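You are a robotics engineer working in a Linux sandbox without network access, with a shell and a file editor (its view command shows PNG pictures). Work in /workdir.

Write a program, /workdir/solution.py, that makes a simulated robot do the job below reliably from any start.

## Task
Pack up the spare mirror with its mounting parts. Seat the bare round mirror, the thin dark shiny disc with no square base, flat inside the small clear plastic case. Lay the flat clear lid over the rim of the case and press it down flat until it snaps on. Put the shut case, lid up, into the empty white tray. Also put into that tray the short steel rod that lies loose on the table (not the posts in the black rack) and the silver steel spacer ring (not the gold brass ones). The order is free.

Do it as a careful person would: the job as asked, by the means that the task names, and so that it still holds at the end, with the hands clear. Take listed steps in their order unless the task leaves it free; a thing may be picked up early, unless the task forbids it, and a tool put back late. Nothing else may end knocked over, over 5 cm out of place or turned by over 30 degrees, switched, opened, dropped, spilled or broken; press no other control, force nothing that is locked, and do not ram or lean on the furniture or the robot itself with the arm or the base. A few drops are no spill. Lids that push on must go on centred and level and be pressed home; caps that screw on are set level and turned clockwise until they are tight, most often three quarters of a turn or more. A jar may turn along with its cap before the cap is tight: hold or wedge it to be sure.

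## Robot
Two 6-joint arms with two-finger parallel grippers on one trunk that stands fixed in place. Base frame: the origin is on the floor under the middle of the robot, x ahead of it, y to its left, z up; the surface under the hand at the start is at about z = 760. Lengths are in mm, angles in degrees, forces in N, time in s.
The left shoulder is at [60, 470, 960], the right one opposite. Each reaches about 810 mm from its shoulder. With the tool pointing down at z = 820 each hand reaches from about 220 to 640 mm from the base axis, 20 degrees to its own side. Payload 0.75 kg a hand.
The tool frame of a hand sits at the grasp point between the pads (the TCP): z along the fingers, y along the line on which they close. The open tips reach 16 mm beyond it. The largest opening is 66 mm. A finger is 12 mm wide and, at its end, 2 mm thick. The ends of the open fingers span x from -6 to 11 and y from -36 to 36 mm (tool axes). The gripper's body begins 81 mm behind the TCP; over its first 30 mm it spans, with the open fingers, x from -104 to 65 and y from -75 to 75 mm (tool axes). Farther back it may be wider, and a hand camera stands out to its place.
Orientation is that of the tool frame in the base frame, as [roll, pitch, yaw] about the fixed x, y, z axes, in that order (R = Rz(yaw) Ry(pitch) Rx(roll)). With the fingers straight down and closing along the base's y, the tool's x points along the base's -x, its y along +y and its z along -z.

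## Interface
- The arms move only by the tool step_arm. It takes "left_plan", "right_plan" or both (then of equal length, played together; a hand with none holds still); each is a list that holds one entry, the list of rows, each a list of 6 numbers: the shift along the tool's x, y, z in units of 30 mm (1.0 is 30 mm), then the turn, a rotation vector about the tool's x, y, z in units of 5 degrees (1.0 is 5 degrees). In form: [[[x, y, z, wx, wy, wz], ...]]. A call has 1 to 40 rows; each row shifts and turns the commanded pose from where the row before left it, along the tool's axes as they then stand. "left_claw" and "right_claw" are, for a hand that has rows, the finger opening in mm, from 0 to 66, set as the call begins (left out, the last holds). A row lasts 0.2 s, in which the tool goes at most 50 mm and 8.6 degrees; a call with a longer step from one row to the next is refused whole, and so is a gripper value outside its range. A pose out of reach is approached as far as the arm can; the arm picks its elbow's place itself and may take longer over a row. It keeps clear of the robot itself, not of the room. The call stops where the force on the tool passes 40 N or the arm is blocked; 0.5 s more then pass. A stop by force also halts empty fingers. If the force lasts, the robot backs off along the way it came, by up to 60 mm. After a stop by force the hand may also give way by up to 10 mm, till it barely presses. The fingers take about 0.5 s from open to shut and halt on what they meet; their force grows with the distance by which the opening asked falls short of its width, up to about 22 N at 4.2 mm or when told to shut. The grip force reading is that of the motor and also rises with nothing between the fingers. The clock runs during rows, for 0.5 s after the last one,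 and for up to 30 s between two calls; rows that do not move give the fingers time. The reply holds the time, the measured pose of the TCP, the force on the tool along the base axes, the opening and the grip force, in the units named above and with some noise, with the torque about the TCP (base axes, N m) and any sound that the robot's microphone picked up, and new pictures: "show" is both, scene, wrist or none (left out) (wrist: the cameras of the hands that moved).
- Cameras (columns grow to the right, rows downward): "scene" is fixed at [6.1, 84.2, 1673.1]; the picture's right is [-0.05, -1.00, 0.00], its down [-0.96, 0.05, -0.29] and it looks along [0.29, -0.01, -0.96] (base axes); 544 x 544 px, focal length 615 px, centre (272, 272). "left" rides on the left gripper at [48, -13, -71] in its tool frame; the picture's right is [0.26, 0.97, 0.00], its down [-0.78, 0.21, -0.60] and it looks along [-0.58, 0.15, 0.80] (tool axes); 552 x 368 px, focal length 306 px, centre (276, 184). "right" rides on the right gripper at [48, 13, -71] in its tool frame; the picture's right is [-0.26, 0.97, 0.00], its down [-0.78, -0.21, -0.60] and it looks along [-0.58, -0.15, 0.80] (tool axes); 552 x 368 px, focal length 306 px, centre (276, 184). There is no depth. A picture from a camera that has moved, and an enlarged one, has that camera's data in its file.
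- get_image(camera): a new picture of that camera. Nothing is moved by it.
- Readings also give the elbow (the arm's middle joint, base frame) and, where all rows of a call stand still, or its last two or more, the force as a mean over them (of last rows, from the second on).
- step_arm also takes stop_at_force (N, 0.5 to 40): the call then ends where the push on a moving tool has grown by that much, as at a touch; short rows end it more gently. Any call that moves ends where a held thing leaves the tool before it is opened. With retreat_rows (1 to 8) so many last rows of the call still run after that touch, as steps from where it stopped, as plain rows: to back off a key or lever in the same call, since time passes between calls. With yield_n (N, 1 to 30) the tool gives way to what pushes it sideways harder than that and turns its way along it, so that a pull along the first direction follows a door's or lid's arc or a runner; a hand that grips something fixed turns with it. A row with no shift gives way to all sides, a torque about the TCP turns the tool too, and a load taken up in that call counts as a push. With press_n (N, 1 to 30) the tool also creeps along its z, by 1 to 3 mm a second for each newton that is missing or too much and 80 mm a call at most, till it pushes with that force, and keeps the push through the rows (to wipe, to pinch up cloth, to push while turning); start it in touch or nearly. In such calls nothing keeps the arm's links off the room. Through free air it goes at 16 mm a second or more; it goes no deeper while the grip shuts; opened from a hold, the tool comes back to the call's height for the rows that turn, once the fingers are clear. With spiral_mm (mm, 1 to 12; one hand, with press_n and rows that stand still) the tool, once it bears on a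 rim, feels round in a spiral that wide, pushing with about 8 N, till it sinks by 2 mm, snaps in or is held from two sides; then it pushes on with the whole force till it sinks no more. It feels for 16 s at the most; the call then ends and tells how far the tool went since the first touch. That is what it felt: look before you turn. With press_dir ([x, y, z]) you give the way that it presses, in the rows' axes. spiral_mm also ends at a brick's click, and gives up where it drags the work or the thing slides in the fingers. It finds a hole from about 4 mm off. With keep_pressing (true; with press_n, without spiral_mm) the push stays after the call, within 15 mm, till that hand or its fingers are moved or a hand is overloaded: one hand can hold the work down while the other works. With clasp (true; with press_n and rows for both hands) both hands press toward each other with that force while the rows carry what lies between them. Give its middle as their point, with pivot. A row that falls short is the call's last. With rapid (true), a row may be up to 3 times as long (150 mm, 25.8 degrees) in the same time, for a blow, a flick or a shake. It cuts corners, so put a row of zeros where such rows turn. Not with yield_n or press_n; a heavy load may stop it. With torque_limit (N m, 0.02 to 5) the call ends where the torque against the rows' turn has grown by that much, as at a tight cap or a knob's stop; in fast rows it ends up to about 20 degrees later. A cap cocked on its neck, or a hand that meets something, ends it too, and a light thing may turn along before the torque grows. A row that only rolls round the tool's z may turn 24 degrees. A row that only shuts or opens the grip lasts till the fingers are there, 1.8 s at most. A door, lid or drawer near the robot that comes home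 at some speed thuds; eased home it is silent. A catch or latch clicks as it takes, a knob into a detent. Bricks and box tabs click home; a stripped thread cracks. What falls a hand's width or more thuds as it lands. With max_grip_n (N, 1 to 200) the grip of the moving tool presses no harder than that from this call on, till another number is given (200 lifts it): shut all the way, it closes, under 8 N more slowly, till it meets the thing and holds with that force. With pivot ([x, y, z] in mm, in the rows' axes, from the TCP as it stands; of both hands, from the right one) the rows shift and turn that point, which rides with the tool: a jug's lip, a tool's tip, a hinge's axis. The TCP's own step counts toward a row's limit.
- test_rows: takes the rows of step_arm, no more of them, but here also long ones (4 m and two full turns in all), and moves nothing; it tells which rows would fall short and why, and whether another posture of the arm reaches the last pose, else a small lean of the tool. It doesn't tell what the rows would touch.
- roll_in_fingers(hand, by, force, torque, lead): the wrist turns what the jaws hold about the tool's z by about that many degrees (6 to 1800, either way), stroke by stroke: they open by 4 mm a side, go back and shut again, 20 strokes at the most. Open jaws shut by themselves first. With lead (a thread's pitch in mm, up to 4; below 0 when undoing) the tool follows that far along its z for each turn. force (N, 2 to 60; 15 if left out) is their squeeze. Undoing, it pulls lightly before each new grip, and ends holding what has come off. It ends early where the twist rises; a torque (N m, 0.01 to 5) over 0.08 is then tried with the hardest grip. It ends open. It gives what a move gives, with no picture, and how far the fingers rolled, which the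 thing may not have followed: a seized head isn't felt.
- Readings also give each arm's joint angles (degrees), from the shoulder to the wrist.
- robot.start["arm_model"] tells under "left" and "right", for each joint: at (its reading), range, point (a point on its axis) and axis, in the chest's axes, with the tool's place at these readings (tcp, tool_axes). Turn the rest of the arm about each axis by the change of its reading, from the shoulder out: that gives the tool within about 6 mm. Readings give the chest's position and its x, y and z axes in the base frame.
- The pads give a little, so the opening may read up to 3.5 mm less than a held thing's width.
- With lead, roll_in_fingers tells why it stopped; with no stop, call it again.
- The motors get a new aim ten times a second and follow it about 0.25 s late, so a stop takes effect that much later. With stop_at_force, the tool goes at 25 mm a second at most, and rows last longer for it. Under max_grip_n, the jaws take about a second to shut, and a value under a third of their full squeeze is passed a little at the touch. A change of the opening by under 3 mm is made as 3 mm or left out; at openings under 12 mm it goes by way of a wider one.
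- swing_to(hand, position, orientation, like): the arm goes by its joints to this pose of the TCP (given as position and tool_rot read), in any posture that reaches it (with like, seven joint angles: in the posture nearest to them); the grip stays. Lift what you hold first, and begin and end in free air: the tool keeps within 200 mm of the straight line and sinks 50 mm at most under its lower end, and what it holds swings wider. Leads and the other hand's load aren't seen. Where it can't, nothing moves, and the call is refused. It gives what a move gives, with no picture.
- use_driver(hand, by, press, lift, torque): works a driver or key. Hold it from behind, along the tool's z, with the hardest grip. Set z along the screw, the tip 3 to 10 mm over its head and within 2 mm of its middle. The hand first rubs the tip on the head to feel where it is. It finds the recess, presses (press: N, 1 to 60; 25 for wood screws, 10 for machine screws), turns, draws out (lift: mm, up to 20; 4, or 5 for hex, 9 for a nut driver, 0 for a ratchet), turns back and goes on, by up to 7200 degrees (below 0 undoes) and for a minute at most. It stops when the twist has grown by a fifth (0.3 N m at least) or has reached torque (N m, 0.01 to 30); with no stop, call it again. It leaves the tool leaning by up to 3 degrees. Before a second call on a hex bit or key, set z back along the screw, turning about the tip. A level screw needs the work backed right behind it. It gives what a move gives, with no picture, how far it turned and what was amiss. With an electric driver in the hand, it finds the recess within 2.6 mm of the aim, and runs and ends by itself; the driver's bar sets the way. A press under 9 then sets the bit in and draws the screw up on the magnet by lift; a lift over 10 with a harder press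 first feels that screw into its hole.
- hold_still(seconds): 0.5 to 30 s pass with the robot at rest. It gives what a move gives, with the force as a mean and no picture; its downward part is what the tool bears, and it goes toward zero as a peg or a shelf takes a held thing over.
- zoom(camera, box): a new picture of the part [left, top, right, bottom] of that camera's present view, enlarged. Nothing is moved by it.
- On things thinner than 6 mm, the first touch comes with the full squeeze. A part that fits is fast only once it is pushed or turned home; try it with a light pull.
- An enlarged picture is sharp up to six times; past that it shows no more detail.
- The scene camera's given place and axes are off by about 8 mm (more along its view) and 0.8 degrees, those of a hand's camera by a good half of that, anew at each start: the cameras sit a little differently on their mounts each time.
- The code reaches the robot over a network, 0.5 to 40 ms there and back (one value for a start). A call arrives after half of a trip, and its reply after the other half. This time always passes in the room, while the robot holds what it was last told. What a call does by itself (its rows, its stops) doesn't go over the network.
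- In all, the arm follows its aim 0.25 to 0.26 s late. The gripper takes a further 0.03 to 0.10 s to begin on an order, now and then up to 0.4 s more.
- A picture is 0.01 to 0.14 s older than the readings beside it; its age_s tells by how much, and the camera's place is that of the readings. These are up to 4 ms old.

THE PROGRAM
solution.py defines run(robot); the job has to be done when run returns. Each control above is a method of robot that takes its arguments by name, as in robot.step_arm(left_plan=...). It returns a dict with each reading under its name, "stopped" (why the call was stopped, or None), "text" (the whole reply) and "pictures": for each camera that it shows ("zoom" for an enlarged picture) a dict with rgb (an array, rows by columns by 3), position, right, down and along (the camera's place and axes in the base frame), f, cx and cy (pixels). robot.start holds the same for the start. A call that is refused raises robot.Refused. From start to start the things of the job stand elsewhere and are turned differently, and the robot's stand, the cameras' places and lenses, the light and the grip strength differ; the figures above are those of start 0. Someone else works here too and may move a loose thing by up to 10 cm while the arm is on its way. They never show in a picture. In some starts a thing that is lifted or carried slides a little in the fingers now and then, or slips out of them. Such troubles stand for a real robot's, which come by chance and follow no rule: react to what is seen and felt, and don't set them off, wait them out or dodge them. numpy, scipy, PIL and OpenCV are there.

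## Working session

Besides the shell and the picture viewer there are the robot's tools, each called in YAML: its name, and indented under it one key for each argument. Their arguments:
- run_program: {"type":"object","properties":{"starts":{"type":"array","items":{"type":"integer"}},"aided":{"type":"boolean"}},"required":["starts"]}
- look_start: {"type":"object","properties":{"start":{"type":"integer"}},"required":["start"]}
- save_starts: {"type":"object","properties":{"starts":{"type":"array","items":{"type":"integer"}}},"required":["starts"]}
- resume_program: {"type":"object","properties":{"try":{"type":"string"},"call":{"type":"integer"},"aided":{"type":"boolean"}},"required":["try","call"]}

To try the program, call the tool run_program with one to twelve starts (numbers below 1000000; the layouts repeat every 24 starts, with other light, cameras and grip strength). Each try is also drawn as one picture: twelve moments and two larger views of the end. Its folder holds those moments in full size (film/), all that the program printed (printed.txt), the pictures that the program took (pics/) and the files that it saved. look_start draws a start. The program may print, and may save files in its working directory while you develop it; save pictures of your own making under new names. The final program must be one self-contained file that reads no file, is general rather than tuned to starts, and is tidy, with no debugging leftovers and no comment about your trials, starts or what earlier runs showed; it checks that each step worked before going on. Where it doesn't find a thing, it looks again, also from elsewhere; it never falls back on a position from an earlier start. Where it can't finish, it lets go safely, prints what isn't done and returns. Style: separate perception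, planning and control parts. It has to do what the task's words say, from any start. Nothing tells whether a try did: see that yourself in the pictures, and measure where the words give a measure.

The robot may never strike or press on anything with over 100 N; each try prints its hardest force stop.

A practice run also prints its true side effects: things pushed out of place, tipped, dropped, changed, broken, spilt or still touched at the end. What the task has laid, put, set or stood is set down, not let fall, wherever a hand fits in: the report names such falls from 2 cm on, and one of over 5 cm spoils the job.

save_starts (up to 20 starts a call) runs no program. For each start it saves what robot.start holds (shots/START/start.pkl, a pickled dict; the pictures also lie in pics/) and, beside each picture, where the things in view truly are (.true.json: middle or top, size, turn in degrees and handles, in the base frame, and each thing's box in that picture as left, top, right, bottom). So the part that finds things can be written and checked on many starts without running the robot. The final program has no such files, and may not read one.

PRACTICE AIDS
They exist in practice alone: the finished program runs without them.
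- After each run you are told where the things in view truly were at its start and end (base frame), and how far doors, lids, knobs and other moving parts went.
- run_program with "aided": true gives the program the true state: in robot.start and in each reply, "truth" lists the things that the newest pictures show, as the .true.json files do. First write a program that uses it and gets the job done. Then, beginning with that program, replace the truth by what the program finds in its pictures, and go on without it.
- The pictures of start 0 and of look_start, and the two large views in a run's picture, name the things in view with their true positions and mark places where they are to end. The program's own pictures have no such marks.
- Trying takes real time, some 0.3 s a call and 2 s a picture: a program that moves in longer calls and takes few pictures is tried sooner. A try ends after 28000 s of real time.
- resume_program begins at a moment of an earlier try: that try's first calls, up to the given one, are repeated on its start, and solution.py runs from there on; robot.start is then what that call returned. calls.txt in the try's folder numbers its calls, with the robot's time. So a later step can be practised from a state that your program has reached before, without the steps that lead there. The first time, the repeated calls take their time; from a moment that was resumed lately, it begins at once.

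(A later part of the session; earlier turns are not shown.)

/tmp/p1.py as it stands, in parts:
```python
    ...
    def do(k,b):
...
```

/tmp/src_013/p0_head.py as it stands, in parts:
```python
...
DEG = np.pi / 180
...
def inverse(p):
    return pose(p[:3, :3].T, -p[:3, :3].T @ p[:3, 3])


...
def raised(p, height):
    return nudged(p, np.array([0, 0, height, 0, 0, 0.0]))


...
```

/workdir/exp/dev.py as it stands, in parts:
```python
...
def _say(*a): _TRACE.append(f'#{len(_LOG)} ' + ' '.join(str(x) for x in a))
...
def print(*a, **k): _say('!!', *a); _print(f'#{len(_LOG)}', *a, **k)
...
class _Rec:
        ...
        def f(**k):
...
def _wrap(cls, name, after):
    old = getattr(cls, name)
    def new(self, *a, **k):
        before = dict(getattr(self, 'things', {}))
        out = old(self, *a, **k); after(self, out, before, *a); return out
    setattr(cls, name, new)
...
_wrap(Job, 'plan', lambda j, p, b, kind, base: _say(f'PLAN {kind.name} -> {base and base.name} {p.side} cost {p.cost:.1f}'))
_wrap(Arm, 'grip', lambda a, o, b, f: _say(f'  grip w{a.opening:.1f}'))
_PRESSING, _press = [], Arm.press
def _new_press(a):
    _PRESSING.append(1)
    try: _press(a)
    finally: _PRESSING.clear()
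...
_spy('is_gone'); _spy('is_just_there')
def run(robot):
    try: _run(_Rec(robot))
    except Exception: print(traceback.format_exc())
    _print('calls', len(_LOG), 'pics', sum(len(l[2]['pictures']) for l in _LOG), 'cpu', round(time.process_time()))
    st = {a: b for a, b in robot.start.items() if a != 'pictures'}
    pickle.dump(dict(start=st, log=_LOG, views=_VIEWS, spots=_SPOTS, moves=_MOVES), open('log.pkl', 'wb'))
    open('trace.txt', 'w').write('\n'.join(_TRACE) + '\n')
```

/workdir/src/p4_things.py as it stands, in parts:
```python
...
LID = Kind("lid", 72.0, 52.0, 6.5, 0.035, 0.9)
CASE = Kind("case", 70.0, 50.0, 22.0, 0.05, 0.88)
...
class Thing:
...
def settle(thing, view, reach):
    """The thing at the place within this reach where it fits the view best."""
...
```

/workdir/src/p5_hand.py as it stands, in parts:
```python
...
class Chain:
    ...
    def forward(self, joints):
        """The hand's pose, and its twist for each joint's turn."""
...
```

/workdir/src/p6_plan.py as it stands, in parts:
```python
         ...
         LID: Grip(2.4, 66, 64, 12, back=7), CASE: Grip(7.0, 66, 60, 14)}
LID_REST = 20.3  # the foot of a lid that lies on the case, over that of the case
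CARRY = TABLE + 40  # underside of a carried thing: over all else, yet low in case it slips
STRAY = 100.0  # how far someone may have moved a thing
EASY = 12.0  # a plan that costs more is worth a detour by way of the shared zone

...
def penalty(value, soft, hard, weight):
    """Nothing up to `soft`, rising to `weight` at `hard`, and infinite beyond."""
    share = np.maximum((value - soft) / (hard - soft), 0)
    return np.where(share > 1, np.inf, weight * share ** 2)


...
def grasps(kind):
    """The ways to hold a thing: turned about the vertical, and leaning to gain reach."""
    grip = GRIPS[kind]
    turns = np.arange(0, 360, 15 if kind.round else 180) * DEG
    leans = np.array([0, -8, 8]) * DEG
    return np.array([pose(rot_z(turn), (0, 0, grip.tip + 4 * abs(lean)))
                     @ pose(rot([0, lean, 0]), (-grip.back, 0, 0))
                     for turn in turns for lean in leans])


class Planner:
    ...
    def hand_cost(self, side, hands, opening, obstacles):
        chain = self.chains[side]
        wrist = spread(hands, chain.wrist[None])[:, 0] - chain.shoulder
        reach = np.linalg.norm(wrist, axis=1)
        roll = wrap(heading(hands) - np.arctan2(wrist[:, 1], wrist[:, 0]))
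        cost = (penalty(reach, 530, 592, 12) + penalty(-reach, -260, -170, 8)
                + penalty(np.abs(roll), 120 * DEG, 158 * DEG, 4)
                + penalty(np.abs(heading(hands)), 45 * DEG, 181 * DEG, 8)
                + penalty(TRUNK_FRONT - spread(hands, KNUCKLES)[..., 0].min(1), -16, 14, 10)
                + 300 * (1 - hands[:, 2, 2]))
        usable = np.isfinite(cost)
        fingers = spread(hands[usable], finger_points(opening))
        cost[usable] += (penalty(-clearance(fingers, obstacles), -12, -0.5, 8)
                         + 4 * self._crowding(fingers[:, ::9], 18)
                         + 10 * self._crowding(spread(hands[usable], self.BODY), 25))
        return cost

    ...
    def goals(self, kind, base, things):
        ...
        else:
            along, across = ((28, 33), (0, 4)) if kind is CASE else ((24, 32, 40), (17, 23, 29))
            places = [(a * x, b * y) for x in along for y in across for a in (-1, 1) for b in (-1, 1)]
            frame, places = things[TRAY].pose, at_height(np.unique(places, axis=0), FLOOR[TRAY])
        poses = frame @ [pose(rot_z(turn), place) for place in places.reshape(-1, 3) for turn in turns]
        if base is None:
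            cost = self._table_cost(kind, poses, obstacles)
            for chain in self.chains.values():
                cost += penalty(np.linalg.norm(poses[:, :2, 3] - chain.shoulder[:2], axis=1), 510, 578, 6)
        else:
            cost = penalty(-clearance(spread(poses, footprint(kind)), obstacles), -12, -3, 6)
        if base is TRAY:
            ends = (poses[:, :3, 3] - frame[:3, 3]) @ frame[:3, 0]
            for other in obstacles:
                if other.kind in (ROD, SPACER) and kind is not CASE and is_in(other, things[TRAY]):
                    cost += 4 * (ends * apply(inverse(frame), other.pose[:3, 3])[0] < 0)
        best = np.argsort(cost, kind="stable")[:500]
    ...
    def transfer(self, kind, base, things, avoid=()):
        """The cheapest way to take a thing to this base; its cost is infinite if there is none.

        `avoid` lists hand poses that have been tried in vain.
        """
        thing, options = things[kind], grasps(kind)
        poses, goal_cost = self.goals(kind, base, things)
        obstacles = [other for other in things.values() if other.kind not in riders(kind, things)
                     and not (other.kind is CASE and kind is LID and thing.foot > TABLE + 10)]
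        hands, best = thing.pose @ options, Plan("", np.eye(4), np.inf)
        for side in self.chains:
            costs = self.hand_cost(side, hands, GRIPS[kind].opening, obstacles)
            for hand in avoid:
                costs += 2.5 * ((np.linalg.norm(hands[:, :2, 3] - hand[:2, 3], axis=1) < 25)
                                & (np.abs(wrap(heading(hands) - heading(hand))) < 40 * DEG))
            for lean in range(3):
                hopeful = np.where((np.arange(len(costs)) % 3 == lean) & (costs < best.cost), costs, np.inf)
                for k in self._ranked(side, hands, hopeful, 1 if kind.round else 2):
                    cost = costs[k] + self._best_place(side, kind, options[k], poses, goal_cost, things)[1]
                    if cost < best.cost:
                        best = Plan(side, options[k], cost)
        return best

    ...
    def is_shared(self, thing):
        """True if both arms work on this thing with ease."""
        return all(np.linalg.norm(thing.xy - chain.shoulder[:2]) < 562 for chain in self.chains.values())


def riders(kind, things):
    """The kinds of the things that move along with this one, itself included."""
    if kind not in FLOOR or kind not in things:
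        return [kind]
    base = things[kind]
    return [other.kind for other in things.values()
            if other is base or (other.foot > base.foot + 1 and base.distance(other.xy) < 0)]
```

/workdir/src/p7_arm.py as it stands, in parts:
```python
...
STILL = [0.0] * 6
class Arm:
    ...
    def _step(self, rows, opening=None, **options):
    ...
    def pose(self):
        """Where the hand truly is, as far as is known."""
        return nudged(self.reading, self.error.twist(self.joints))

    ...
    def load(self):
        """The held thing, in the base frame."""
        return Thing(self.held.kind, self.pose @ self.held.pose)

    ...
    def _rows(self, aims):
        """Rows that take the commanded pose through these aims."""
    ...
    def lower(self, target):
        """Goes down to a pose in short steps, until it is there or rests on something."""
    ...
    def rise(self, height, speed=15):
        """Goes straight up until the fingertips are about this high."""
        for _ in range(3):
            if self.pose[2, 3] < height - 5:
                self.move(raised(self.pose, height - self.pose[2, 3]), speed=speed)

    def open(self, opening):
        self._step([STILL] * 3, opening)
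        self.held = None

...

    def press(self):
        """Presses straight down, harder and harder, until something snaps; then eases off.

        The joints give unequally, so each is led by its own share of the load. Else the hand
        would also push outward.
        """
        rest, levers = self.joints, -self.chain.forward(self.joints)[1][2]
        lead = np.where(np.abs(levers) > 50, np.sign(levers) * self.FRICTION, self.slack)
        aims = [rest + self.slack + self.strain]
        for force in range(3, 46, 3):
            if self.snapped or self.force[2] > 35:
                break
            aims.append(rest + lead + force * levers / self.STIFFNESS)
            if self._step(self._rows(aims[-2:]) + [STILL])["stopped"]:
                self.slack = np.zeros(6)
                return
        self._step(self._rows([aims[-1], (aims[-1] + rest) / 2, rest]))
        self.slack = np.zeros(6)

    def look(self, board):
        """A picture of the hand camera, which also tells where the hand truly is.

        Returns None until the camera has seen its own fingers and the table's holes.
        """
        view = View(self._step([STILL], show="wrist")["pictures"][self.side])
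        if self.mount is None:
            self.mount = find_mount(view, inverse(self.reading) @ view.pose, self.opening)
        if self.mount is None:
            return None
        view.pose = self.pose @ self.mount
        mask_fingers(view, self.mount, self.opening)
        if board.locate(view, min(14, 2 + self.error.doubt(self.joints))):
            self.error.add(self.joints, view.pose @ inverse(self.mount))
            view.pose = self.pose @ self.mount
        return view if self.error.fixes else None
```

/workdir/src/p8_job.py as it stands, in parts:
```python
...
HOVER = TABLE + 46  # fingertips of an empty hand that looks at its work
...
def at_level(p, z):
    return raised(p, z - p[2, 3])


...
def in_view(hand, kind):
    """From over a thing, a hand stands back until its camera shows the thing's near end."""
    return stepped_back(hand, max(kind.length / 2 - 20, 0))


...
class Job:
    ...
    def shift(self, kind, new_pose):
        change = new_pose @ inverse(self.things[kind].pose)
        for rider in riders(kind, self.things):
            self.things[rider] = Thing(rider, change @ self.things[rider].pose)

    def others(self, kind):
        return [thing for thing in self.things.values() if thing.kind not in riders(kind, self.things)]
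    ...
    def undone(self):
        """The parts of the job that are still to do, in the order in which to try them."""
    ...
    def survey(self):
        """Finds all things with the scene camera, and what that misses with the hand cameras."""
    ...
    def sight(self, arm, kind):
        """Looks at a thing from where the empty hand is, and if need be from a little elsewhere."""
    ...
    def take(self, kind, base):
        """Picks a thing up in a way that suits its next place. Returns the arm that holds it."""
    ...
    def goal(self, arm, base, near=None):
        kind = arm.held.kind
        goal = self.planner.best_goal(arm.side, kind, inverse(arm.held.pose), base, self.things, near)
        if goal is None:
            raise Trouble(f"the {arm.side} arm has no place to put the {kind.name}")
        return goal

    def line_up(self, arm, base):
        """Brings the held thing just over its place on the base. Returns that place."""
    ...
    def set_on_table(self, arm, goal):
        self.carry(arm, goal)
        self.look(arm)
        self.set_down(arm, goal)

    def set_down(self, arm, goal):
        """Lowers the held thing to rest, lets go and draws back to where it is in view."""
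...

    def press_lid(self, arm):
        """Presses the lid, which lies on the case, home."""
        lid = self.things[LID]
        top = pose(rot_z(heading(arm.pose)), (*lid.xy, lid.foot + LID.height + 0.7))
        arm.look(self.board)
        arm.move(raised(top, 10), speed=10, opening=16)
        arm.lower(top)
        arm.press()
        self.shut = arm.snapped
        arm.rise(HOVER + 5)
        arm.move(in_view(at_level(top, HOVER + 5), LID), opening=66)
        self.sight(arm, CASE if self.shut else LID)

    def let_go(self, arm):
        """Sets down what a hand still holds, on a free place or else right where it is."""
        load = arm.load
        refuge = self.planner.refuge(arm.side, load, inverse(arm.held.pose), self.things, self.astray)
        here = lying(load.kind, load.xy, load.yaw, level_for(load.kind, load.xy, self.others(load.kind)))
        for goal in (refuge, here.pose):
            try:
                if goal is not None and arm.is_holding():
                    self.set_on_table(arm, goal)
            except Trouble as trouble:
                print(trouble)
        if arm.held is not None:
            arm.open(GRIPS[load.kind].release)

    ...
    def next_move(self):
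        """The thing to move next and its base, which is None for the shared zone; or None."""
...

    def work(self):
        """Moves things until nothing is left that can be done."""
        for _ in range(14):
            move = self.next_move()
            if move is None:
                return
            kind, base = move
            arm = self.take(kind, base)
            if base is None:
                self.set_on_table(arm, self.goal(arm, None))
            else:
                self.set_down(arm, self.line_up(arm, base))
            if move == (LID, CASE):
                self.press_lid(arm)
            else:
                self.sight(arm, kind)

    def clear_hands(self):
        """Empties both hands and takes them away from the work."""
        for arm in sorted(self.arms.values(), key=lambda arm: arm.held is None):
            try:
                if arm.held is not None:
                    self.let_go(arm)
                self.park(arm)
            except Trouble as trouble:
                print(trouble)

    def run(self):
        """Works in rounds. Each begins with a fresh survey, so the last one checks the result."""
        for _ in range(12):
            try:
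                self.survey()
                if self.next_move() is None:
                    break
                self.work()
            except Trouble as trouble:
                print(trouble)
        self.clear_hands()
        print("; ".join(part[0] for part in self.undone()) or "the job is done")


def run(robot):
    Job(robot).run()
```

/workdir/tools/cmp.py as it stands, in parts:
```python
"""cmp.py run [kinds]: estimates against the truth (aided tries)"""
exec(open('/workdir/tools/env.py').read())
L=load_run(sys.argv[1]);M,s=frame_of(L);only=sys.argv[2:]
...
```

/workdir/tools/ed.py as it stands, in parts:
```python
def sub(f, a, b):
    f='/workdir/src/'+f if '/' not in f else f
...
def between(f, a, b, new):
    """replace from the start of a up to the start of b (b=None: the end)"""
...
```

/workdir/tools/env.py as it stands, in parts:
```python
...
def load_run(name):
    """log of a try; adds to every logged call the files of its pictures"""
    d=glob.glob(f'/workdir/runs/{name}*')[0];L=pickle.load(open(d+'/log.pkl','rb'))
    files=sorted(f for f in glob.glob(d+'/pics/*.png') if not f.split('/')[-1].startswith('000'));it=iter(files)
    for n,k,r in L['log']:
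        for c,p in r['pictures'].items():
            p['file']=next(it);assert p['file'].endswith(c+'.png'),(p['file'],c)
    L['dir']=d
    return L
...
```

View /workdir/v/a.png

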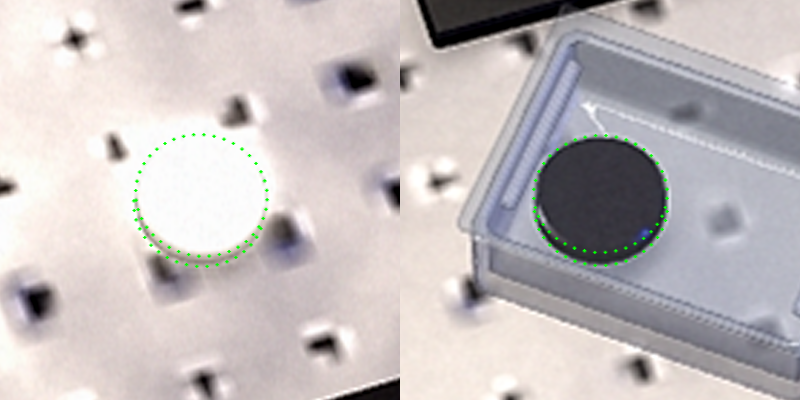

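```bash
cd /workdir && cat > /tmp/e4.py <<'E'
exec(open('/workdir/tools/ed.py').read())
# reach and shared zone
sub('p6_plan.py','''EASY = 12.0''','''SHARED = 562.0  # within this of both shoulders, either arm works with ease
EASY = 12.0''')
sub('p6_plan.py','''    leans = np.array([0, -8, 8]) * DEG
''','')
sub('p6_plan.py','for turn in turns for lean in leans])','for turn in turns for lean in LEANS])')
sub('p6_plan.py','''LID_REST = 20.3''','''LEANS = np.array([0, -8, 8, -16]) * DEG  # about the line on which the fingers close
LID_HOME = 18.0  # the foot of a lid that is snapped on, over that of the case
LID_REST = 20.3''')
sub('p6_plan.py','''# the foot of a lid that lies on the case, over that of the case''','''# and of one that only lies on the case''')
sub('p6_plan.py','''            for lean in range(3):
                hopeful = np.where((np.arange(len(costs)) % 3 == lean) & (costs < best.cost), costs, np.inf)
''','''            for lean in LEANS:
                hopeful = np.where((np.resize(LEANS, len(costs)) == lean) & (costs < best.cost), costs, np.inf)
''')
sub('p6_plan.py','penalty(reach, 530, 592, 12)','penalty(reach, 528, 586, 14)')
sub('p6_plan.py','''axis=1), 510, 578, 6)''','''axis=1), 510, SHARED - 8, 3)''')
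sub('p6_plan.py','< 562 for chain','< SHARED for chain')
# press
between('p7_arm.py','    def press(self):','    def look(','''    def press(self, forces):
        """Presses straight down with these forces in turn until something snaps; then eases off.

        The joints give unequally, so each is led by its own share of the load. Else the hand
        would also push outward.
        """
        rest, levers = self.joints, -self.chain.forward(self.joints)[1][2]
        lead = np.where(np.abs(levers) > 50, np.sign(levers) * self.FRICTION, self.slack)
        aims = [rest + self.slack + self.strain]
        for force in forces:
            aims.append(rest + lead + force * levers / self.STIFFNESS)
            stopped = self._step(self._rows(aims[-2:]) + [STILL])["stopped"]
            if stopped or self.snapped:
                break
        self._step([STILL] if stopped else self._rows([aims[-1], (aims[-1] + rest) / 2, rest]))
        self.slack = self.strain = np.zeros(6)

''')
between('p8_job.py','    def press_lid(self, arm):','    def let_go(','''    def press_lid(self, arm):
        """Presses the lid, which lies on the case, home: gently, and if need be firmly."""
        lid = self.things[LID]
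        top = pose(arm.pose[:3, :3], (*lid.xy, lid.foot + LID.height + 0.7))
        arm.look(self.board)
        arm.move(raised(top, 10), speed=10, opening=16)
        for forces in (range(4, 37, 4), (15, 30, 58)):
            if not arm.snapped:
                arm.lower(top)
                arm.press(forces)
                arm.rise(top[2, 3] + 10)
        arm.move(in_view(at_level(top, HOVER + 5), LID), opening=66)
        self.shut = arm.snapped
        self.sight(arm, CASE if self.shut else LID)

    def lifts_case(self, arm):
        """True if the case has come up with the lid, which is then snapped on."""
        standing, view = self.things[CASE], arm.look(self.board)
        hanging = Thing(CASE, raised(arm.load.pose, -LID_HOME))
        return settle(hanging, view, 3).support > settle(standing, view, 3).support + 0.1

''')
sub('p8_job.py','''        change = new_pose @ inverse(self.things[kind].pose)
        for rider in riders(kind, self.things):
            self.things[rider] = Thing(rider, change @ self.things[rider].pose)
''','''        change = new_pose @ inverse(self.things[kind].pose)
        for rider in riders(kind, self.things):
            self.things[rider] = Thing(rider, change @ self.things[rider].pose)
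        self.things[kind] = Thing(kind, new_pose)
''')
between('p8_job.py','    def work(self):','    def clear_hands(','''    def carry_out(self, kind, base):
        """Moves a thing onto its base, or with no base into the shared zone, and checks it there."""
        covers = kind is LID and LID in riders(CASE, self.things)
        arm = self.take(kind, base)
        if covers and self.lifts_case(arm):
            self.shut = True
            self.set_down(arm, raised(self.things[CASE].pose, LID_HOME))
            self.sight(arm, CASE)
        elif (kind, base) == (LID, CASE):
            self.set_down(arm, self.line_up(arm, base))
            self.press_lid(arm)
        else:
            if base is None:
                self.set_on_table(arm, self.goal(arm, None))
            else:
                self.set_down(arm, self.line_up(arm, base))
            self.sight(arm, kind)

''')
between('p8_job.py','    def run(self):','def run(robot):','''    def run(self):
        """Works till a fresh survey leaves nothing to do. Any trouble calls for a survey too."""
        move = None
        for _ in range(45):
            try:
                if move is None:
                    self.survey()
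                    move = self.next_move()
                    if move is None:
                        break
                self.carry_out(*move)
                move = self.next_move()
            except Trouble as trouble:
                print(trouble)
                move = None
        self.clear_hands()
        print("; ".join(part[0] for part in self.undone()) or "the job is done")


''')
sub('/workdir/exp/dev.py','''def _new_press(a):
    _PRESSING.append(1)
    try: _press(a)''','''def _new_press(a, forces):
    _PRESSING.append(1)
    try: _press(a, forces)''')
sub('/workdir/exp/dev.py','''_wrap(Arm, 'grip',''','''_wrap(Job, 'lifts_case', lambda j, o, b, arm: _say('  lifts_case', o))
_wrap(Arm, 'grip',''')
sub('/workdir/tools/env.py','''sorted(f for f in glob.glob(d+'/pics/*.png') if not f.split('/')[-1].startswith('000'))''','''sorted((f for f in glob.glob(d+'/pics/*.png') if not f.split('/')[-1].startswith('000')),key=lambda f:(int(f.split('/')[-1].split('_')[0]),f))''')
E
python3 /tmp/e4.py; python3 /tmp/p1.py | cut -c1-200; rm -rf runs/00[3-9]* runs/01[01]*; du -sh runs
```

```text
{'left': (array([ 60.09, 469.89, 960.  ]), array([  2.86,   0.02, 216.81])), 'right': (array([  59.91, -470.11,  960.  ]), array([  2.88,   0.04, 216.82]))}
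 0 | mir r 7.8 h-31>85 | lid r 4.7 h90>-5 | cas l 1.3 h-5>-88 | spa l 0.0 h-6>2 | rod l 0.7 h1>2 0.3s
 1 | mir r 2.5 h-2>65 | lid r 0.9 h90>-25 | cas l 4.1 h-25>-31 | spa l 0.0 h-43>29 (direct 14) | rod l 12.9 h20>-60 @260,0 | rod l 0.9 h-60>59 0.6s
 2 | cas l 6.5 h54>60 @335,0 | mir r 3.6 h-6>-30 | lid r 1.8 h90>60 | cas l 3.4 h60>-4 | spa l 0.5 h42>-64 (direct inf) | rod r 11.9 h30>60 L @260,0 | rod l 3.6 h60>-94 1.2s
 3 | cas r 5.1 h78>-0 @275,15 | mir r 3.7 h73>90 | lid r 0.9 h90>-0 | cas l 0.3 h-0>-26 | spa l 0.0 h-8>34 | rod l 7.4 h84>64 0.9s
 4 | cas r 3.4 h17>-0 @275,0 | mir r 3.5 h15>90 | lid r 0.9 h90>-0 | cas l 0.8 h-0>-78 | spa l 4.1 h-84>42 | rod l 5.7 h-84>12 0.9s
 5 | cas r 3.9 h67>0 @275,0 | mir r 3.2 h-34>90 | lid r 0.9 h90>-0 | cas l 0.5 h0>68 | spa l 1.0 h27>-37 | rod l 3.4 h-10>-22 0.8s
 6 | cas r 7.3 h87>-0 @275,-30 | mir r 3.2 h-33>90 | lid r 0.9 h90>-0 | cas l 3.9 h-0>78 | spa l 2.2 h-36>-42 | rod l 4.6 h14>-12 0.8s
 7 | cas r 5.1 h-67>-60 @335,0 | mir r 3.9 h-30>30 | lid r 2.7 h90>-60 | cas l 2.4 h-60>21 | spa l 0.3 h45>-69 (direct inf) | rod r 4.9 h-27>60 @260,0 | rod l 2.4 h60>-69 1.1s
 8 | cas l 0.6 h-61>30 @275,0 | mir r 2.5 h-30>-60 | lid r 0.9 h90>30 | cas l 1.2 h30>-90 | spa l 0.0 h-15>-0 | rod l 10.4 h28>0 0.8s
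 9 | cas l 4.0 h70>60 @290,0 | mir r 2.3 h-1>-30 | lid r 1.0 h90>60 | cas l 0.5 h60>51 | spa l 0.0 h-16>-39 (direct inf) | rod r 9.8 h48>60 @260,0 | rod l 0.9 h60>-39 1.0s
10 | cas l 1.2 h-91>0 @275,0 | mir r 3.2 h1>90 | lid r 0.9 h90>-0 | cas l 2.8 h0>-4 | spa l 1.0 h-7>-94 | rod l 10.2 h-34>86 0.8s
11 | cas r 12.2 h-49>0 @290,0 | mir r 3.2 h4>90 | lid r 0.9 h90>-0 | cas l 0.9 h0>82 | spa l 0.0 h2>-8 | rod l 3.4 h48>-8 0.9s
12 | mir l 2.9 h-2>-82 | lid r 1.3 h90>8 | cas l 1.0 h8>-85 | spa l 0.6 h-44>5 | rod l 6.4 h-97>5 0.3s
13 | cas l 5.4 h-74>-0 @275,0 | mir l 3.2 h17>-90 | lid r 0.9 h90>-0 | cas l 0.3 h-0>-20 | spa l 0.0 h-22>40 | rod l 1.7 h83>70 0.9s
14 | cas r 1.7 h89>0 @275,0 | mir r 3.2 h-17>90 | lid r 0.9 h90>-0 | cas l 0.4 h0>-58 | spa l 0.0 h-37>32 (direct inf) | rod r 2.9 h48>60 @260,0 | rod l 0.9 h60>32 1.1s
15 | cas r 1.2 h-58>90 @260,0 | mir r 2.3 h45>-0 | lid r 1.8 h90>90 | cas l 1.3 h-90>-30 | spa l 0.0 h25>30 (direct 15) | rod l 14.7 h-42>-60 L @260,0 | rod l 1.1 h-60>60 1.1s
16 | cas l 9.5 h-28>-30 L @275,-15 | mir r 2.4 h-45>60 | lid r 0.9 h90>-30 | cas l 2.9 h-30>83 | spa l 0.0 h-5>-7 | rod l 1.9 h77>-7 0.8s
17 | cas l 5.5 h-6>-30 @260,-30 | mir l 2.9 h50>60 | lid r 0.9 h90>-30 | cas l 1.4 h-30>76 | spa l 0.0 h-2>-14 | rod l 6.6 h29>-14 0.8s
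18 | mir l 6.6 h-29>71 | lid r 5.4 h90>-19 | cas l 6.1 h-19>8 | spa l 0.7 h-80>-52 | rod l 7.0 h-62>-82 0.3s
19 | cas r 26.1 h-2>-0 L @260,45 | mir l 5.0 h-86>-90 | lid r 3.4 h90>-0 | cas l 1.1 h-0>85 | spa l 1.9 h-14>-35 | rod l 7.3 h18>-5 0.9s
20 | cas r 8.2 h-18>0 @260,-45 | mir r 5.9 h96>90 | lid r 0.9 h90>-0 | cas l 3.6 h-0>-35 | spa l 1.3 h-7>55 | rod l 3.8 h-32>55 0.9s
21 | cas r 1.4 h79>60 @290,0 | mir l 2.3 h-24>-30 | lid r 1.0 h90>60 | cas l 1.5 h60>-94 (direct 32) | spa r 0.0 h-1>-45 @260,0 | spa l 0.0 h-30>-4 (direct inf) | rod r 12.2 h13>60 L @260,0 | rod l 0.
22 | cas l 18.3 h50>-60 @290,0 | mir r 2.3 h12>30 | lid r 1.0 h90>-60 | cas l 1.2 h-60>-88 | spa l 2.9 h-37>32 | rod l 4.5 h-49>2 0.9s
23 | cas r 1.9 h90>-0 @275,0 | mir r 3.5 h-66>90 | lid r 0.9 h90>-0 | cas l 0.9 h-0>-62 | spa l 0.0 h-44>28 | rod l 11.9 h-67>28 L 0.9s
1000M	runs
```

```bash
cd /workdir; ls; wc -l src/*.py; cat tools/build.sh; cat exp/dev.py; du -sh runs; ls runs
```

```text
__pycache__
exp
pics
runs
shots
solution.py
src
start0
tools
v
   78 src/p0_head.py
  132 src/p1_view.py
  141 src/p2_board.py
  105 src/p3_edges.py
  380 src/p4_things.py
  186 src/p5_hand.py
  258 src/p6_plan.py
  186 src/p7_arm.py
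  385 src/p8_job.py
 1851 total
#!/bin/bash
# build.sh extra.py...: solution.py = src + extras
cd /workdir; cat src/p*.py "$@" > solution.py; python3 -m py_compile solution.py && wc -l solution.py


# ---- DEV recorder ----
import pickle, time, traceback
_LOG, _VIEWS, _TRACE = [], [], []
_run = run
np.set_printoptions(precision=1, suppress=True, linewidth=200)
def _say(*a): _TRACE.append(f'#{len(_LOG)} ' + ' '.join(str(x) for x in a))
_print = print
def print(*a, **k): _say('!!', *a); _print(f'#{len(_LOG)}', *a, **k)
def _ps(p): return f'({p[0,3]:.1f},{p[1,3]:.1f},{p[2,3]:.1f} y{heading(p)/DEG:.1f} t{np.arccos(min(1,p[2,2]))/DEG:.1f})'
class _Rec:
    def __init__(s, r): s._r = r; s.start = r.start; s.Refused = r.Refused
    def __getattr__(s, n):
        def f(**k):
            r = getattr(s._r, n)(**k)
            d = {a: b for a, b in r.items() if a != 'pictures'}
            d['pictures'] = {c: {a: b for a, b in p.items() if a != 'rgb'} for c, p in r.get('pictures', {}).items()}
            _LOG.append((n, k, d))
            if n == 'step_arm':
                h = 'left' if 'left_plan' in k else 'right'
                extra = {a: b for a, b in r.items() if a not in ('t', 'text', 'pictures', 'truth', 'stops so far') and not a.startswith(('left', 'right', 'chest')) and b}
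                if extra or _PRESSING: _say('  ', extra, k.get('press_n', ''), 'F', r[h + '_force'], 'p', r[h + '_position'])
            return r
        return f
def _wrap(cls, name, after):
    old = getattr(cls, name)
    def new(self, *a, **k):
        before = dict(getattr(self, 'things', {}))
        out = old(self, *a, **k); after(self, out, before, *a); return out
    setattr(cls, name, new)
def _after_glance(j, ok, before, arm, kind, *a):
    t, o = j.things[kind], before[kind]
    _say(f'  {arm.side[0]} sees {kind.name}:', f'{_ps(t.pose)} {"kept" if t is o else "moved"} {np.linalg.norm(t.xy-o.xy):.1f} s{t.support:.2f} v{t.shown:.2f}' if ok else 'NO', 'hand', _ps(arm.pose), '' if arm.located else 'UNLOCATED')
    _VIEWS[-1].update(kind=kind.name, ok=ok, thing=t.pose, before=o.pose)
def _after_look(arm, v, before, board):
    arm.located = bool(arm.error.fixes) and arm.error.fixes[-1][0] is arm.joints
    if v is None: _say('look failed', arm.mount is None)
    _VIEWS.append(dict(call=len(_LOG), side=arm.side, pose=v and v.pose, mount=arm.mount, opening=arm.opening, located=arm.located, held0=arm.held and arm.held.pose,
                       load=arm.held and (arm.held.kind.name, arm.load.pose)))
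def _after_jlook(j, v, before, arm):
    if arm.held is not None:
        _VIEWS[-1].update(load=(arm.held.kind.name, arm.load.pose))
        _say('  held', arm.held.kind.name, _ps(arm.held.pose), f'w{arm.opening:.1f}', '' if arm.located else 'UNLOCATED')
def _after_spot(j, ok, b, kind, edges, *a):
    _say(f'  spot {kind.name}:', f'{_ps(j.things[kind].pose)} s{j.things[kind].support:.2f}' if ok else 'NO')
    _SPOTS.append(dict(call=len(_LOG), kind=kind.name, ok=ok, thing=ok and j.things[kind].pose, pose=edges.view.pose))
_SPOTS = []
_wrap(Job, 'glance', _after_glance)
_wrap(Job, 'look', _after_jlook)
_wrap(Arm, 'look', _after_look)
_wrap(Job, 'spot', _after_spot)
_wrap(Job, 'plan', lambda j, p, b, kind, base: _say(f'PLAN {kind.name} -> {base and base.name} {p.side} cost {p.cost:.1f}'))
_wrap(Job, 'lifts_case', lambda j, o, b, arm: _say('  lifts_case', o))
_wrap(Arm, 'grip', lambda a, o, b, f: _say(f'  grip w{a.opening:.1f}'))
_PRESSING, _press = [], Arm.press
def _new_press(a, forces):
    _PRESSING.append(1)
    try: _press(a, forces)
    finally: _PRESSING.clear()
Arm.press = _new_press
_MOVES, _move0 = [], Arm.move
def _move(a, *t, **k):
    p0 = a.pose
    _move0(a, *t, **k)
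    _MOVES.append(dict(call=len(_LOG), side=a.side, start=p0, target=t[-1], end=a.pose, held=a.held and a.held.kind.name))
Arm.move, _lower = _move, Arm.lower
def _new_lower(a, T):
    steps = []
    a.move = lambda *t, **k: (_move(a, *t, **k), steps.append(f'{t[-1][2,3]-T[2,3]:.0f}>{a.pose[2,3]-T[2,3]:.1f}/{a.force[2]:.0f}N'))
    try: _lower(a, T)
    finally: del a.move
    _say('  lowered', *steps, 'off', twist_between(T, a.pose) / np.r_[1, 1, 1, DEG, DEG, DEG])
Arm.lower = _new_lower
def _spy(name):
    old = globals()[name]
    def new(thing, view):
        out = old(thing, view); _say(f'  {name} {thing.kind.name}', out)
        if 'kind' not in _VIEWS[-1] or thing.kind is CASE: _VIEWS[-1].update(kind=thing.kind.name, ok=out == (name != 'is_gone'), thing=thing.pose, before=thing.pose)
        return out
    globals()[name] = new
_spy('is_gone'); _spy('is_just_there')
def run(robot):
    try: _run(_Rec(robot))
    except Exception: print(traceback.format_exc())
    _print('calls', len(_LOG), 'pics', sum(len(l[2]['pictures']) for l in _LOG), 'cpu', round(time.process_time()))
    st = {a: b for a, b in robot.start.items() if a != 'pictures'}
    pickle.dump(dict(start=st, log=_LOG, views=_VIEWS, spots=_SPOTS, moves=_MOVES), open('log.pkl', 'wb'))
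    open('trace.txt', 'w').write('\n'.join(_TRACE) + '\n')
1000M	runs
012_start0
013_start0
013_start1
013_start2
013_start3
014_start4
014_start5
014_start6
014_start7
015_start4
016_start10
016_start11
016_start12
016_start4
016_start8
016_start9
017_start9
018_start9
019_start13
019_start14
019_start15
019_start16
019_start17
019_start18
019_start19
019_start9
020_start20
020_start21
020_start22
020_start23
020_start24
020_start25
020_start26
020_start27
020_start28
020_start29
```

```bash
cd /workdir; cat src/p8_job.py
```

```text
# --------------------------------------------------------------------------------------
# The job
# --------------------------------------------------------------------------------------

BOARD = Grid((150, -400), (600, 560), 0.75)
WORK_LOW, WORK_HIGH = (170, -330), (570, 500)
PARKING = {"left": (300, 500, 1000), "right": (300, -460, 1000)}
OUTWARD = {"left": 1, "right": -1}
HOVER = TABLE + 46  # fingertips of an empty hand that looks at its work
HIGH = TABLE + 140  # fingertips clear of the room


def at_level(p, z):
    return raised(p, z - p[2, 3])


def stepped_back(hand, distance):
    return nudged(hand, np.r_[-distance * rot_z(heading(hand))[:, 0], 0, 0, 0])


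def in_view(hand, kind):
    """From over a thing, a hand stands back until its camera shows the thing's near end."""
    return stepped_back(hand, max(kind.length / 2 - 20, 0))


def is_near(a, b, distance):
    """True if two poses differ by less than this many mm, and degrees of heading."""
    return (np.linalg.norm(a[:2, 3] - b[:2, 3]) < distance
            and abs(wrap(heading(a) - heading(b))) < distance * DEG)


class Job:
    """Keeps track of the things, and works until all of them are where they belong."""

    def __init__(self, robot):
        self.robot = robot
        self.arms = {side: Arm(robot, side) for side in PARKING}
        self.board = self.planner = None
        self.things = {}
        self.shut = False
        self.astray = None  # a thing that was no longer where it had been seen
        self.tried = []  # hand poses from which a thing could not be seen or taken

    # ---- What is where ----

    def note(self, thing):
        """Records a thing's place; what rides on it moves along."""
        kind, old = thing.kind, self.things.get(thing.kind)
        if old is not None:
            turn = wrap(old.yaw - thing.yaw)
            turn = turn if kind.round else np.pi * round(turn / np.pi)
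            thing = replace(thing, pose=thing.pose @ pose(rot_z(turn), (0, 0, 0)))
            self.shift(kind, thing.pose)
        self.things[kind] = thing

    def shift(self, kind, new_pose):
        change = new_pose @ inverse(self.things[kind].pose)
        for rider in riders(kind, self.things):
            self.things[rider] = Thing(rider, change @ self.things[rider].pose)
        self.things[kind] = Thing(kind, new_pose)

    def others(self, kind):
        return [thing for thing in self.things.values() if thing.kind not in riders(kind, self.things)]

    def is_inside(self, kind, container):
        return (kind in self.things and container in self.things
                and is_in(self.things[kind], self.things[container]))

    def undone(self):
        """The parts of the job that are still to do, in the order in which to try them."""
        parts = [("the mirror is not in the case", MIRROR, CASE, self.shut or self.is_inside(MIRROR, CASE)),
                 ("the lid is not snapped on", LID, CASE, self.shut),
                 ("the case is not in the tray", CASE, TRAY, self.is_inside(CASE, TRAY)),
                 ("the spacer ring is not in the tray", SPACER, TRAY, self.is_inside(SPACER, TRAY)),
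                 ("the rod is not in the tray", ROD, TRAY, self.is_inside(ROD, TRAY))]
        return [part[:3] for part in parts if not part[3]]

    # ---- Looking ----

    def survey(self):
        """Finds all things with the scene camera, and what that misses with the hand cameras."""
        self.clear_hands()
        places = Grid((200, -260), (541, 441), 20).points().reshape(-1, 2)
        view = photograph(self.robot, places, self.board and self.board.scene_pose)
        self.board = self.board or Board([view], BOARD)
        edges, missing = EdgeMap(view, WORK_LOW, WORK_HIGH, TABLE + 10), []
        for kind in KINDS:
            if not (self.shut and kind in (LID, MIRROR)) and not self.spot(kind, edges, missing):
                missing.append(kind)
        if self.planner is None:
            self.planner = Planner({side: arm.error for side, arm in self.arms.items()},
                                   find_clutter(self.board, self.things.values(), BOARD), self.board.front)
        self.search(missing)
        self.astray = None

    def spot(self, kind, edges, missing):
        """Looks for a thing all over a view, first where it was. True if it is found."""
        others = [thing for thing in self.others(kind) if thing.kind not in missing
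                  and KINDS.index(thing.kind) < KINDS.index(kind)]
        thing = confirm(self.things[kind], edges.view) if kind in self.things else None
        thing = thing or find(kind, edges, self.board, others)
        if thing is not None:
            self.note(thing)
        return thing is not None

    def search(self, missing):
        """Looks over the table with the hand cameras until these kinds are found."""
        last_seen = [self.things[kind].xy - (40, 0) for kind in missing if kind in self.things]
        rows = [(x, y) for x, ys in ((200, (-30, -190, 130, 310)), (320, (270, 90, -90, -230))) for y in ys]
        for xy in last_seen + rows:
            if not missing:
                return
            lookout = self.planner.lookout(at_height(xy, HIGH - 30))
            if lookout is None:
                continue
            arm = self.arms[lookout[0]]
            self.bring(arm, lookout[1], 66)
            edges = EdgeMap(arm.look(self.board), np.maximum(np.subtract(xy, (150, 230)), WORK_LOW),
                            np.minimum(np.add(xy, (270, 230)), WORK_HIGH), TABLE + 10)
            for kind in list(missing):
                if self.spot(kind, edges, missing):
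                    missing.remove(kind)
        for kind in missing:
            print(f"the {kind.name} is nowhere to be seen")
            self.things.pop(kind, None)

    def look(self, arm):
        """A view from where the hand is. It also tells how a held thing lies in the fingers."""
        view = arm.look(self.board)
        if arm.held is not None:
            self.check_hold(arm)
            arm.held = Thing(arm.held.kind, inverse(arm.pose) @ as_held(arm.load, view).pose)
            hide(view, arm.load)
        return view

    def glance(self, arm, kind, vet=True):
        """Looks at a thing from where the hand is. True if it is seen."""
        thing = confirm(self.things[kind], self.look(arm), vet)
        # A hand sees only a part of the tray, and places it less well than the scene camera.
        if thing is not None and not (kind is TRAY and is_near(thing.pose, self.things[TRAY].pose, 4)):
            self.note(thing)
        return thing is not None

    def sight(self, arm, kind):
        """Looks at a thing from where the empty hand is, and if need be from a little elsewhere."""
        start = arm.pose
        if self.glance(arm, kind):
            return
        asides = [nudged(stepped_back(start, back), np.array([0, 0, 20, 0, 0, turn * DEG]))
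                  for back, turn in ((35, 0), (15, 25), (15, -25), (-15, 0))]
        for aside in [aside for aside in asides if arm.error.joints_for(aside) is not None][:2]:
            arm.move(aside)
            if self.glance(arm, kind):
                return
        self.tried.append(start)
        raise Trouble(f"the {kind.name} is not where it was")

    def sight_base(self, arm, base, goal):
        """Looks past the held thing at the base on which it is to go."""
        view, kind = self.look(arm), arm.held.kind
        for standpoint in self.planner.standpoints(arm.side, kind, goal, inverse(arm.held.pose),
                                                   self.things[base], self.things, view, arm.mount):
            self.carry(arm, standpoint)
            if self.glance(arm, base):
                return
        self.astray = self.things[base]
        raise Trouble(f"the {base.name} is not where it was")

    # ---- Getting about ----

    def park(self, arm):
        parking = pose(np.eye(3), PARKING[arm.side])
        if np.linalg.norm(arm.pose[:3, 3] - parking[:3, 3]) > 60:
            arm.rise(HIGH, speed=30)
            arm.move(parking, opening=66)

    def bring(self, arm, target, opening):
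        """Takes an empty hand to a pose over the table, once the other one is out of the way."""
        for other in self.arms.values():
            if other is not arm:
                self.park(other)
        for x, y, turn in ((320, 100, 0), (290, 180, 0), (300, 30, -30), (260, 260, -60)):
            if not arm.error.fixes:
                outward = OUTWARD[arm.side]
                arm.move(pose(rot_z(outward * turn * DEG), (x, outward * y, HIGH + 25)), opening=66)
                arm.look(self.board)
        if not arm.error.fixes:
            raise Trouble(f"the {arm.side} hand's camera cannot make out the table")
        arm.rise(HOVER)
        over = [at_level(target, HIGH - 30)] if arm.pose[2, 3] > HIGH and target[2, 3] < HIGH - 40 else []
        arm.move(*over, target, opening=opening)

    # ---- Handling ----

    def check_hold(self, arm):
        if not arm.is_holding():
            raise Trouble(f"the {arm.side} hand does not hold the {arm.held.kind.name}")

    def take(self, kind, base):
        """Picks a thing up in a way that suits its next place. Returns the arm that holds it."""
        grip = GRIPS[kind]
        for attempt in range(4):
            plan, expected = self.plan(kind, base), self.things[kind].pose
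            arm = self.arms[plan.side]
            hover = at_level(expected @ plan.grasp, max(HOVER, expected[2, 3] + kind.height + 18))
            self.bring(arm, in_view(hover, kind), grip.opening)
            self.sight(arm, kind)
            if not (is_near(self.things[kind].pose, expected, 10)
                    and self.planner.reaches(arm.side, self.things[kind].pose @ plan.grasp)):
                continue
            expected = self.things[kind].pose
            arm.move(raised(expected @ plan.grasp, kind.height - grip.tip + 5), speed=15)
            seen = self.glance(arm, kind, vet=False)
            if (seen or attempt) and is_near(self.things[kind].pose, expected, 4):
                break
        else:
            raise Trouble(f"the {kind.name} does not stay where it is seen")
        thing = self.things[kind]
        self.tried.append(thing.pose @ plan.grasp)
        arm.lower(thing.pose @ plan.grasp)
        arm.grip(grip.force)
        arm.held = centred(thing, arm.pose)
        self.check_hold(arm)
        arm.move(raised(arm.pose, CARRY - thing.foot), speed=12)
        self.check_hold(arm)
        self.tried.pop()
        return arm

    def carry(self, arm, place):
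        """Takes the held thing, at carrying height, over this pose."""
        arm.rise(arm.pose[2, 3] + CARRY - arm.load.foot)
        arm.move(at_level(place, CARRY) @ inverse(arm.held.pose), speed=25)

    def goal(self, arm, base, near=None):
        kind = arm.held.kind
        goal = self.planner.best_goal(arm.side, kind, inverse(arm.held.pose), base, self.things, near)
        if goal is None:
            raise Trouble(f"the {arm.side} arm has no place to put the {kind.name}")
        return goal

    def line_up(self, arm, base):
        """Brings the held thing just over its place on the base. Returns that place."""
        kind, goal = arm.held.kind, self.goal(arm, base)
        for _ in range(4):
            self.sight_base(arm, base, goal)
            goal = self.goal(arm, base, goal)
            self.carry(arm, goal)
            arm.move(at_level(goal, self.things[base].foot + base.height + 6) @ inverse(arm.held.pose), speed=8)
            if kind is LID:  # over one another, the edges of lid and case can only be checked
                view = arm.look(self.board)
                if is_just_there(arm.load, view) and is_just_there(self.things[CASE], view):
                    return goal
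            elif not is_gone(self.things[base], self.look(arm)):
                return goal
        raise Trouble(f"the {kind.name} cannot be lined up with the {base.name}")

    def set_on_table(self, arm, goal):
        self.carry(arm, goal)
        self.look(arm)
        self.set_down(arm, goal)

    def set_down(self, arm, goal):
        """Lowers the held thing to rest, lets go and draws back to where it is in view."""
        kind, grasp = arm.held.kind, inverse(arm.held.pose)
        self.check_hold(arm)
        if arm.load.foot > goal[2, 3] + 13:
            arm.move(raised(goal, 9) @ grasp, speed=8)
        arm.lower(raised(goal, 0.4) @ grasp)
        placed = arm.load
        self.shift(kind, lying(kind, placed.xy, placed.yaw, goal[2, 3]).pose)
        arm.open(GRIPS[kind].release)
        top = at_level(arm.pose, max(HOVER, goal[2, 3] + kind.height + 22))
        arm.move(raised(top, -12), in_view(top, kind), speed=12)

    def press_lid(self, arm):
        """Presses the lid, which lies on the case, home: gently, and if need be firmly."""
        lid = self.things[LID]
        top = pose(arm.pose[:3, :3], (*lid.xy, lid.foot + LID.height + 0.7))
        arm.look(self.board)
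        arm.move(raised(top, 10), speed=10, opening=16)
        for forces in (range(4, 37, 4), (15, 30, 58)):
            if not arm.snapped:
                arm.lower(top)
                arm.press(forces)
                arm.rise(top[2, 3] + 10)
        arm.move(in_view(at_level(top, HOVER + 5), LID), opening=66)
        self.shut = arm.snapped
        self.sight(arm, CASE if self.shut else LID)

    def lifts_case(self, arm):
        """True if the case has come up with the lid, which is then snapped on."""
        standing, view = self.things[CASE], arm.look(self.board)
        hanging = Thing(CASE, raised(arm.load.pose, -LID_HOME))
        return settle(hanging, view, 3).support > settle(standing, view, 3).support + 0.1

    def let_go(self, arm):
        """Sets down what a hand still holds, on a free place or else right where it is."""
        load = arm.load
        refuge = self.planner.refuge(arm.side, load, inverse(arm.held.pose), self.things, self.astray)
        here = lying(load.kind, load.xy, load.yaw, level_for(load.kind, load.xy, self.others(load.kind)))
        for goal in (refuge, here.pose):
            try:
                if goal is not None and arm.is_holding():
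                    self.set_on_table(arm, goal)
            except Trouble as trouble:
                print(trouble)
        if arm.held is not None:
            arm.open(GRIPS[load.kind].release)

    # ---- The order of work ----

    def plan(self, kind, base):
        plan = self.planner.transfer(kind, base, self.things, self.tried)
        if not np.isfinite(plan.cost):
            raise Trouble(f"no arm can move the {kind.name}")
        return plan

    def next_move(self):
        """The thing to move next and its base, which is None for the shared zone; or None."""
        undone = [part[1:] for part in self.undone()]
        packing = [part for part in undone if CASE in part]
        moves = []
        for kind, base in packing[:1] + [part for part in undone if CASE not in part]:
            if kind not in self.things or base not in self.things:
                continue
            if base is CASE and not self.planner.is_shared(self.things[CASE]):
                moves.append((self.planner.transfer(CASE, None, self.things).cost, CASE, None))
            cost = self.planner.transfer(kind, base, self.things).cost
            if cost > EASY and not self.planner.is_shared(self.things[kind]):
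                moves.append((self.planner.transfer(kind, None, self.things).cost + 4, kind, None))
            moves.append((cost, kind, base))
        moves = [move for move in moves if np.isfinite(move[0])]
        return min(moves, key=lambda move: max(move[0], EASY + 4))[1:] if moves else None

    def carry_out(self, kind, base):
        """Moves a thing onto its base, or with no base into the shared zone, and checks it there."""
        covers = kind is LID and LID in riders(CASE, self.things)
        arm = self.take(kind, base)
        if covers and self.lifts_case(arm):
            self.shut = True
            self.set_down(arm, raised(self.things[CASE].pose, LID_HOME))
            self.sight(arm, CASE)
        elif (kind, base) == (LID, CASE):
            self.set_down(arm, self.line_up(arm, base))
            self.press_lid(arm)
        else:
            if base is None:
                self.set_on_table(arm, self.goal(arm, None))
            else:
                self.set_down(arm, self.line_up(arm, base))
            self.sight(arm, kind)

    def clear_hands(self):
        """Empties both hands and takes them away from the work."""
        for arm in sorted(self.arms.values(), key=lambda arm: arm.held is None):
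            try:
                if arm.held is not None:
                    self.let_go(arm)
                self.park(arm)
            except Trouble as trouble:
                print(trouble)

    def run(self):
        """Works till a fresh survey leaves nothing to do. Any trouble calls for a survey too."""
        move = None
        for _ in range(45):
            try:
                if move is None:
                    self.survey()
                    move = self.next_move()
                    if move is None:
                        break
                self.carry_out(*move)
                move = self.next_move()
            except Trouble as trouble:
                print(trouble)
                move = None
        self.clear_hands()
        print("; ".join(part[0] for part in self.undone()) or "the job is done")


def run(robot):
    Job(robot).run()
```

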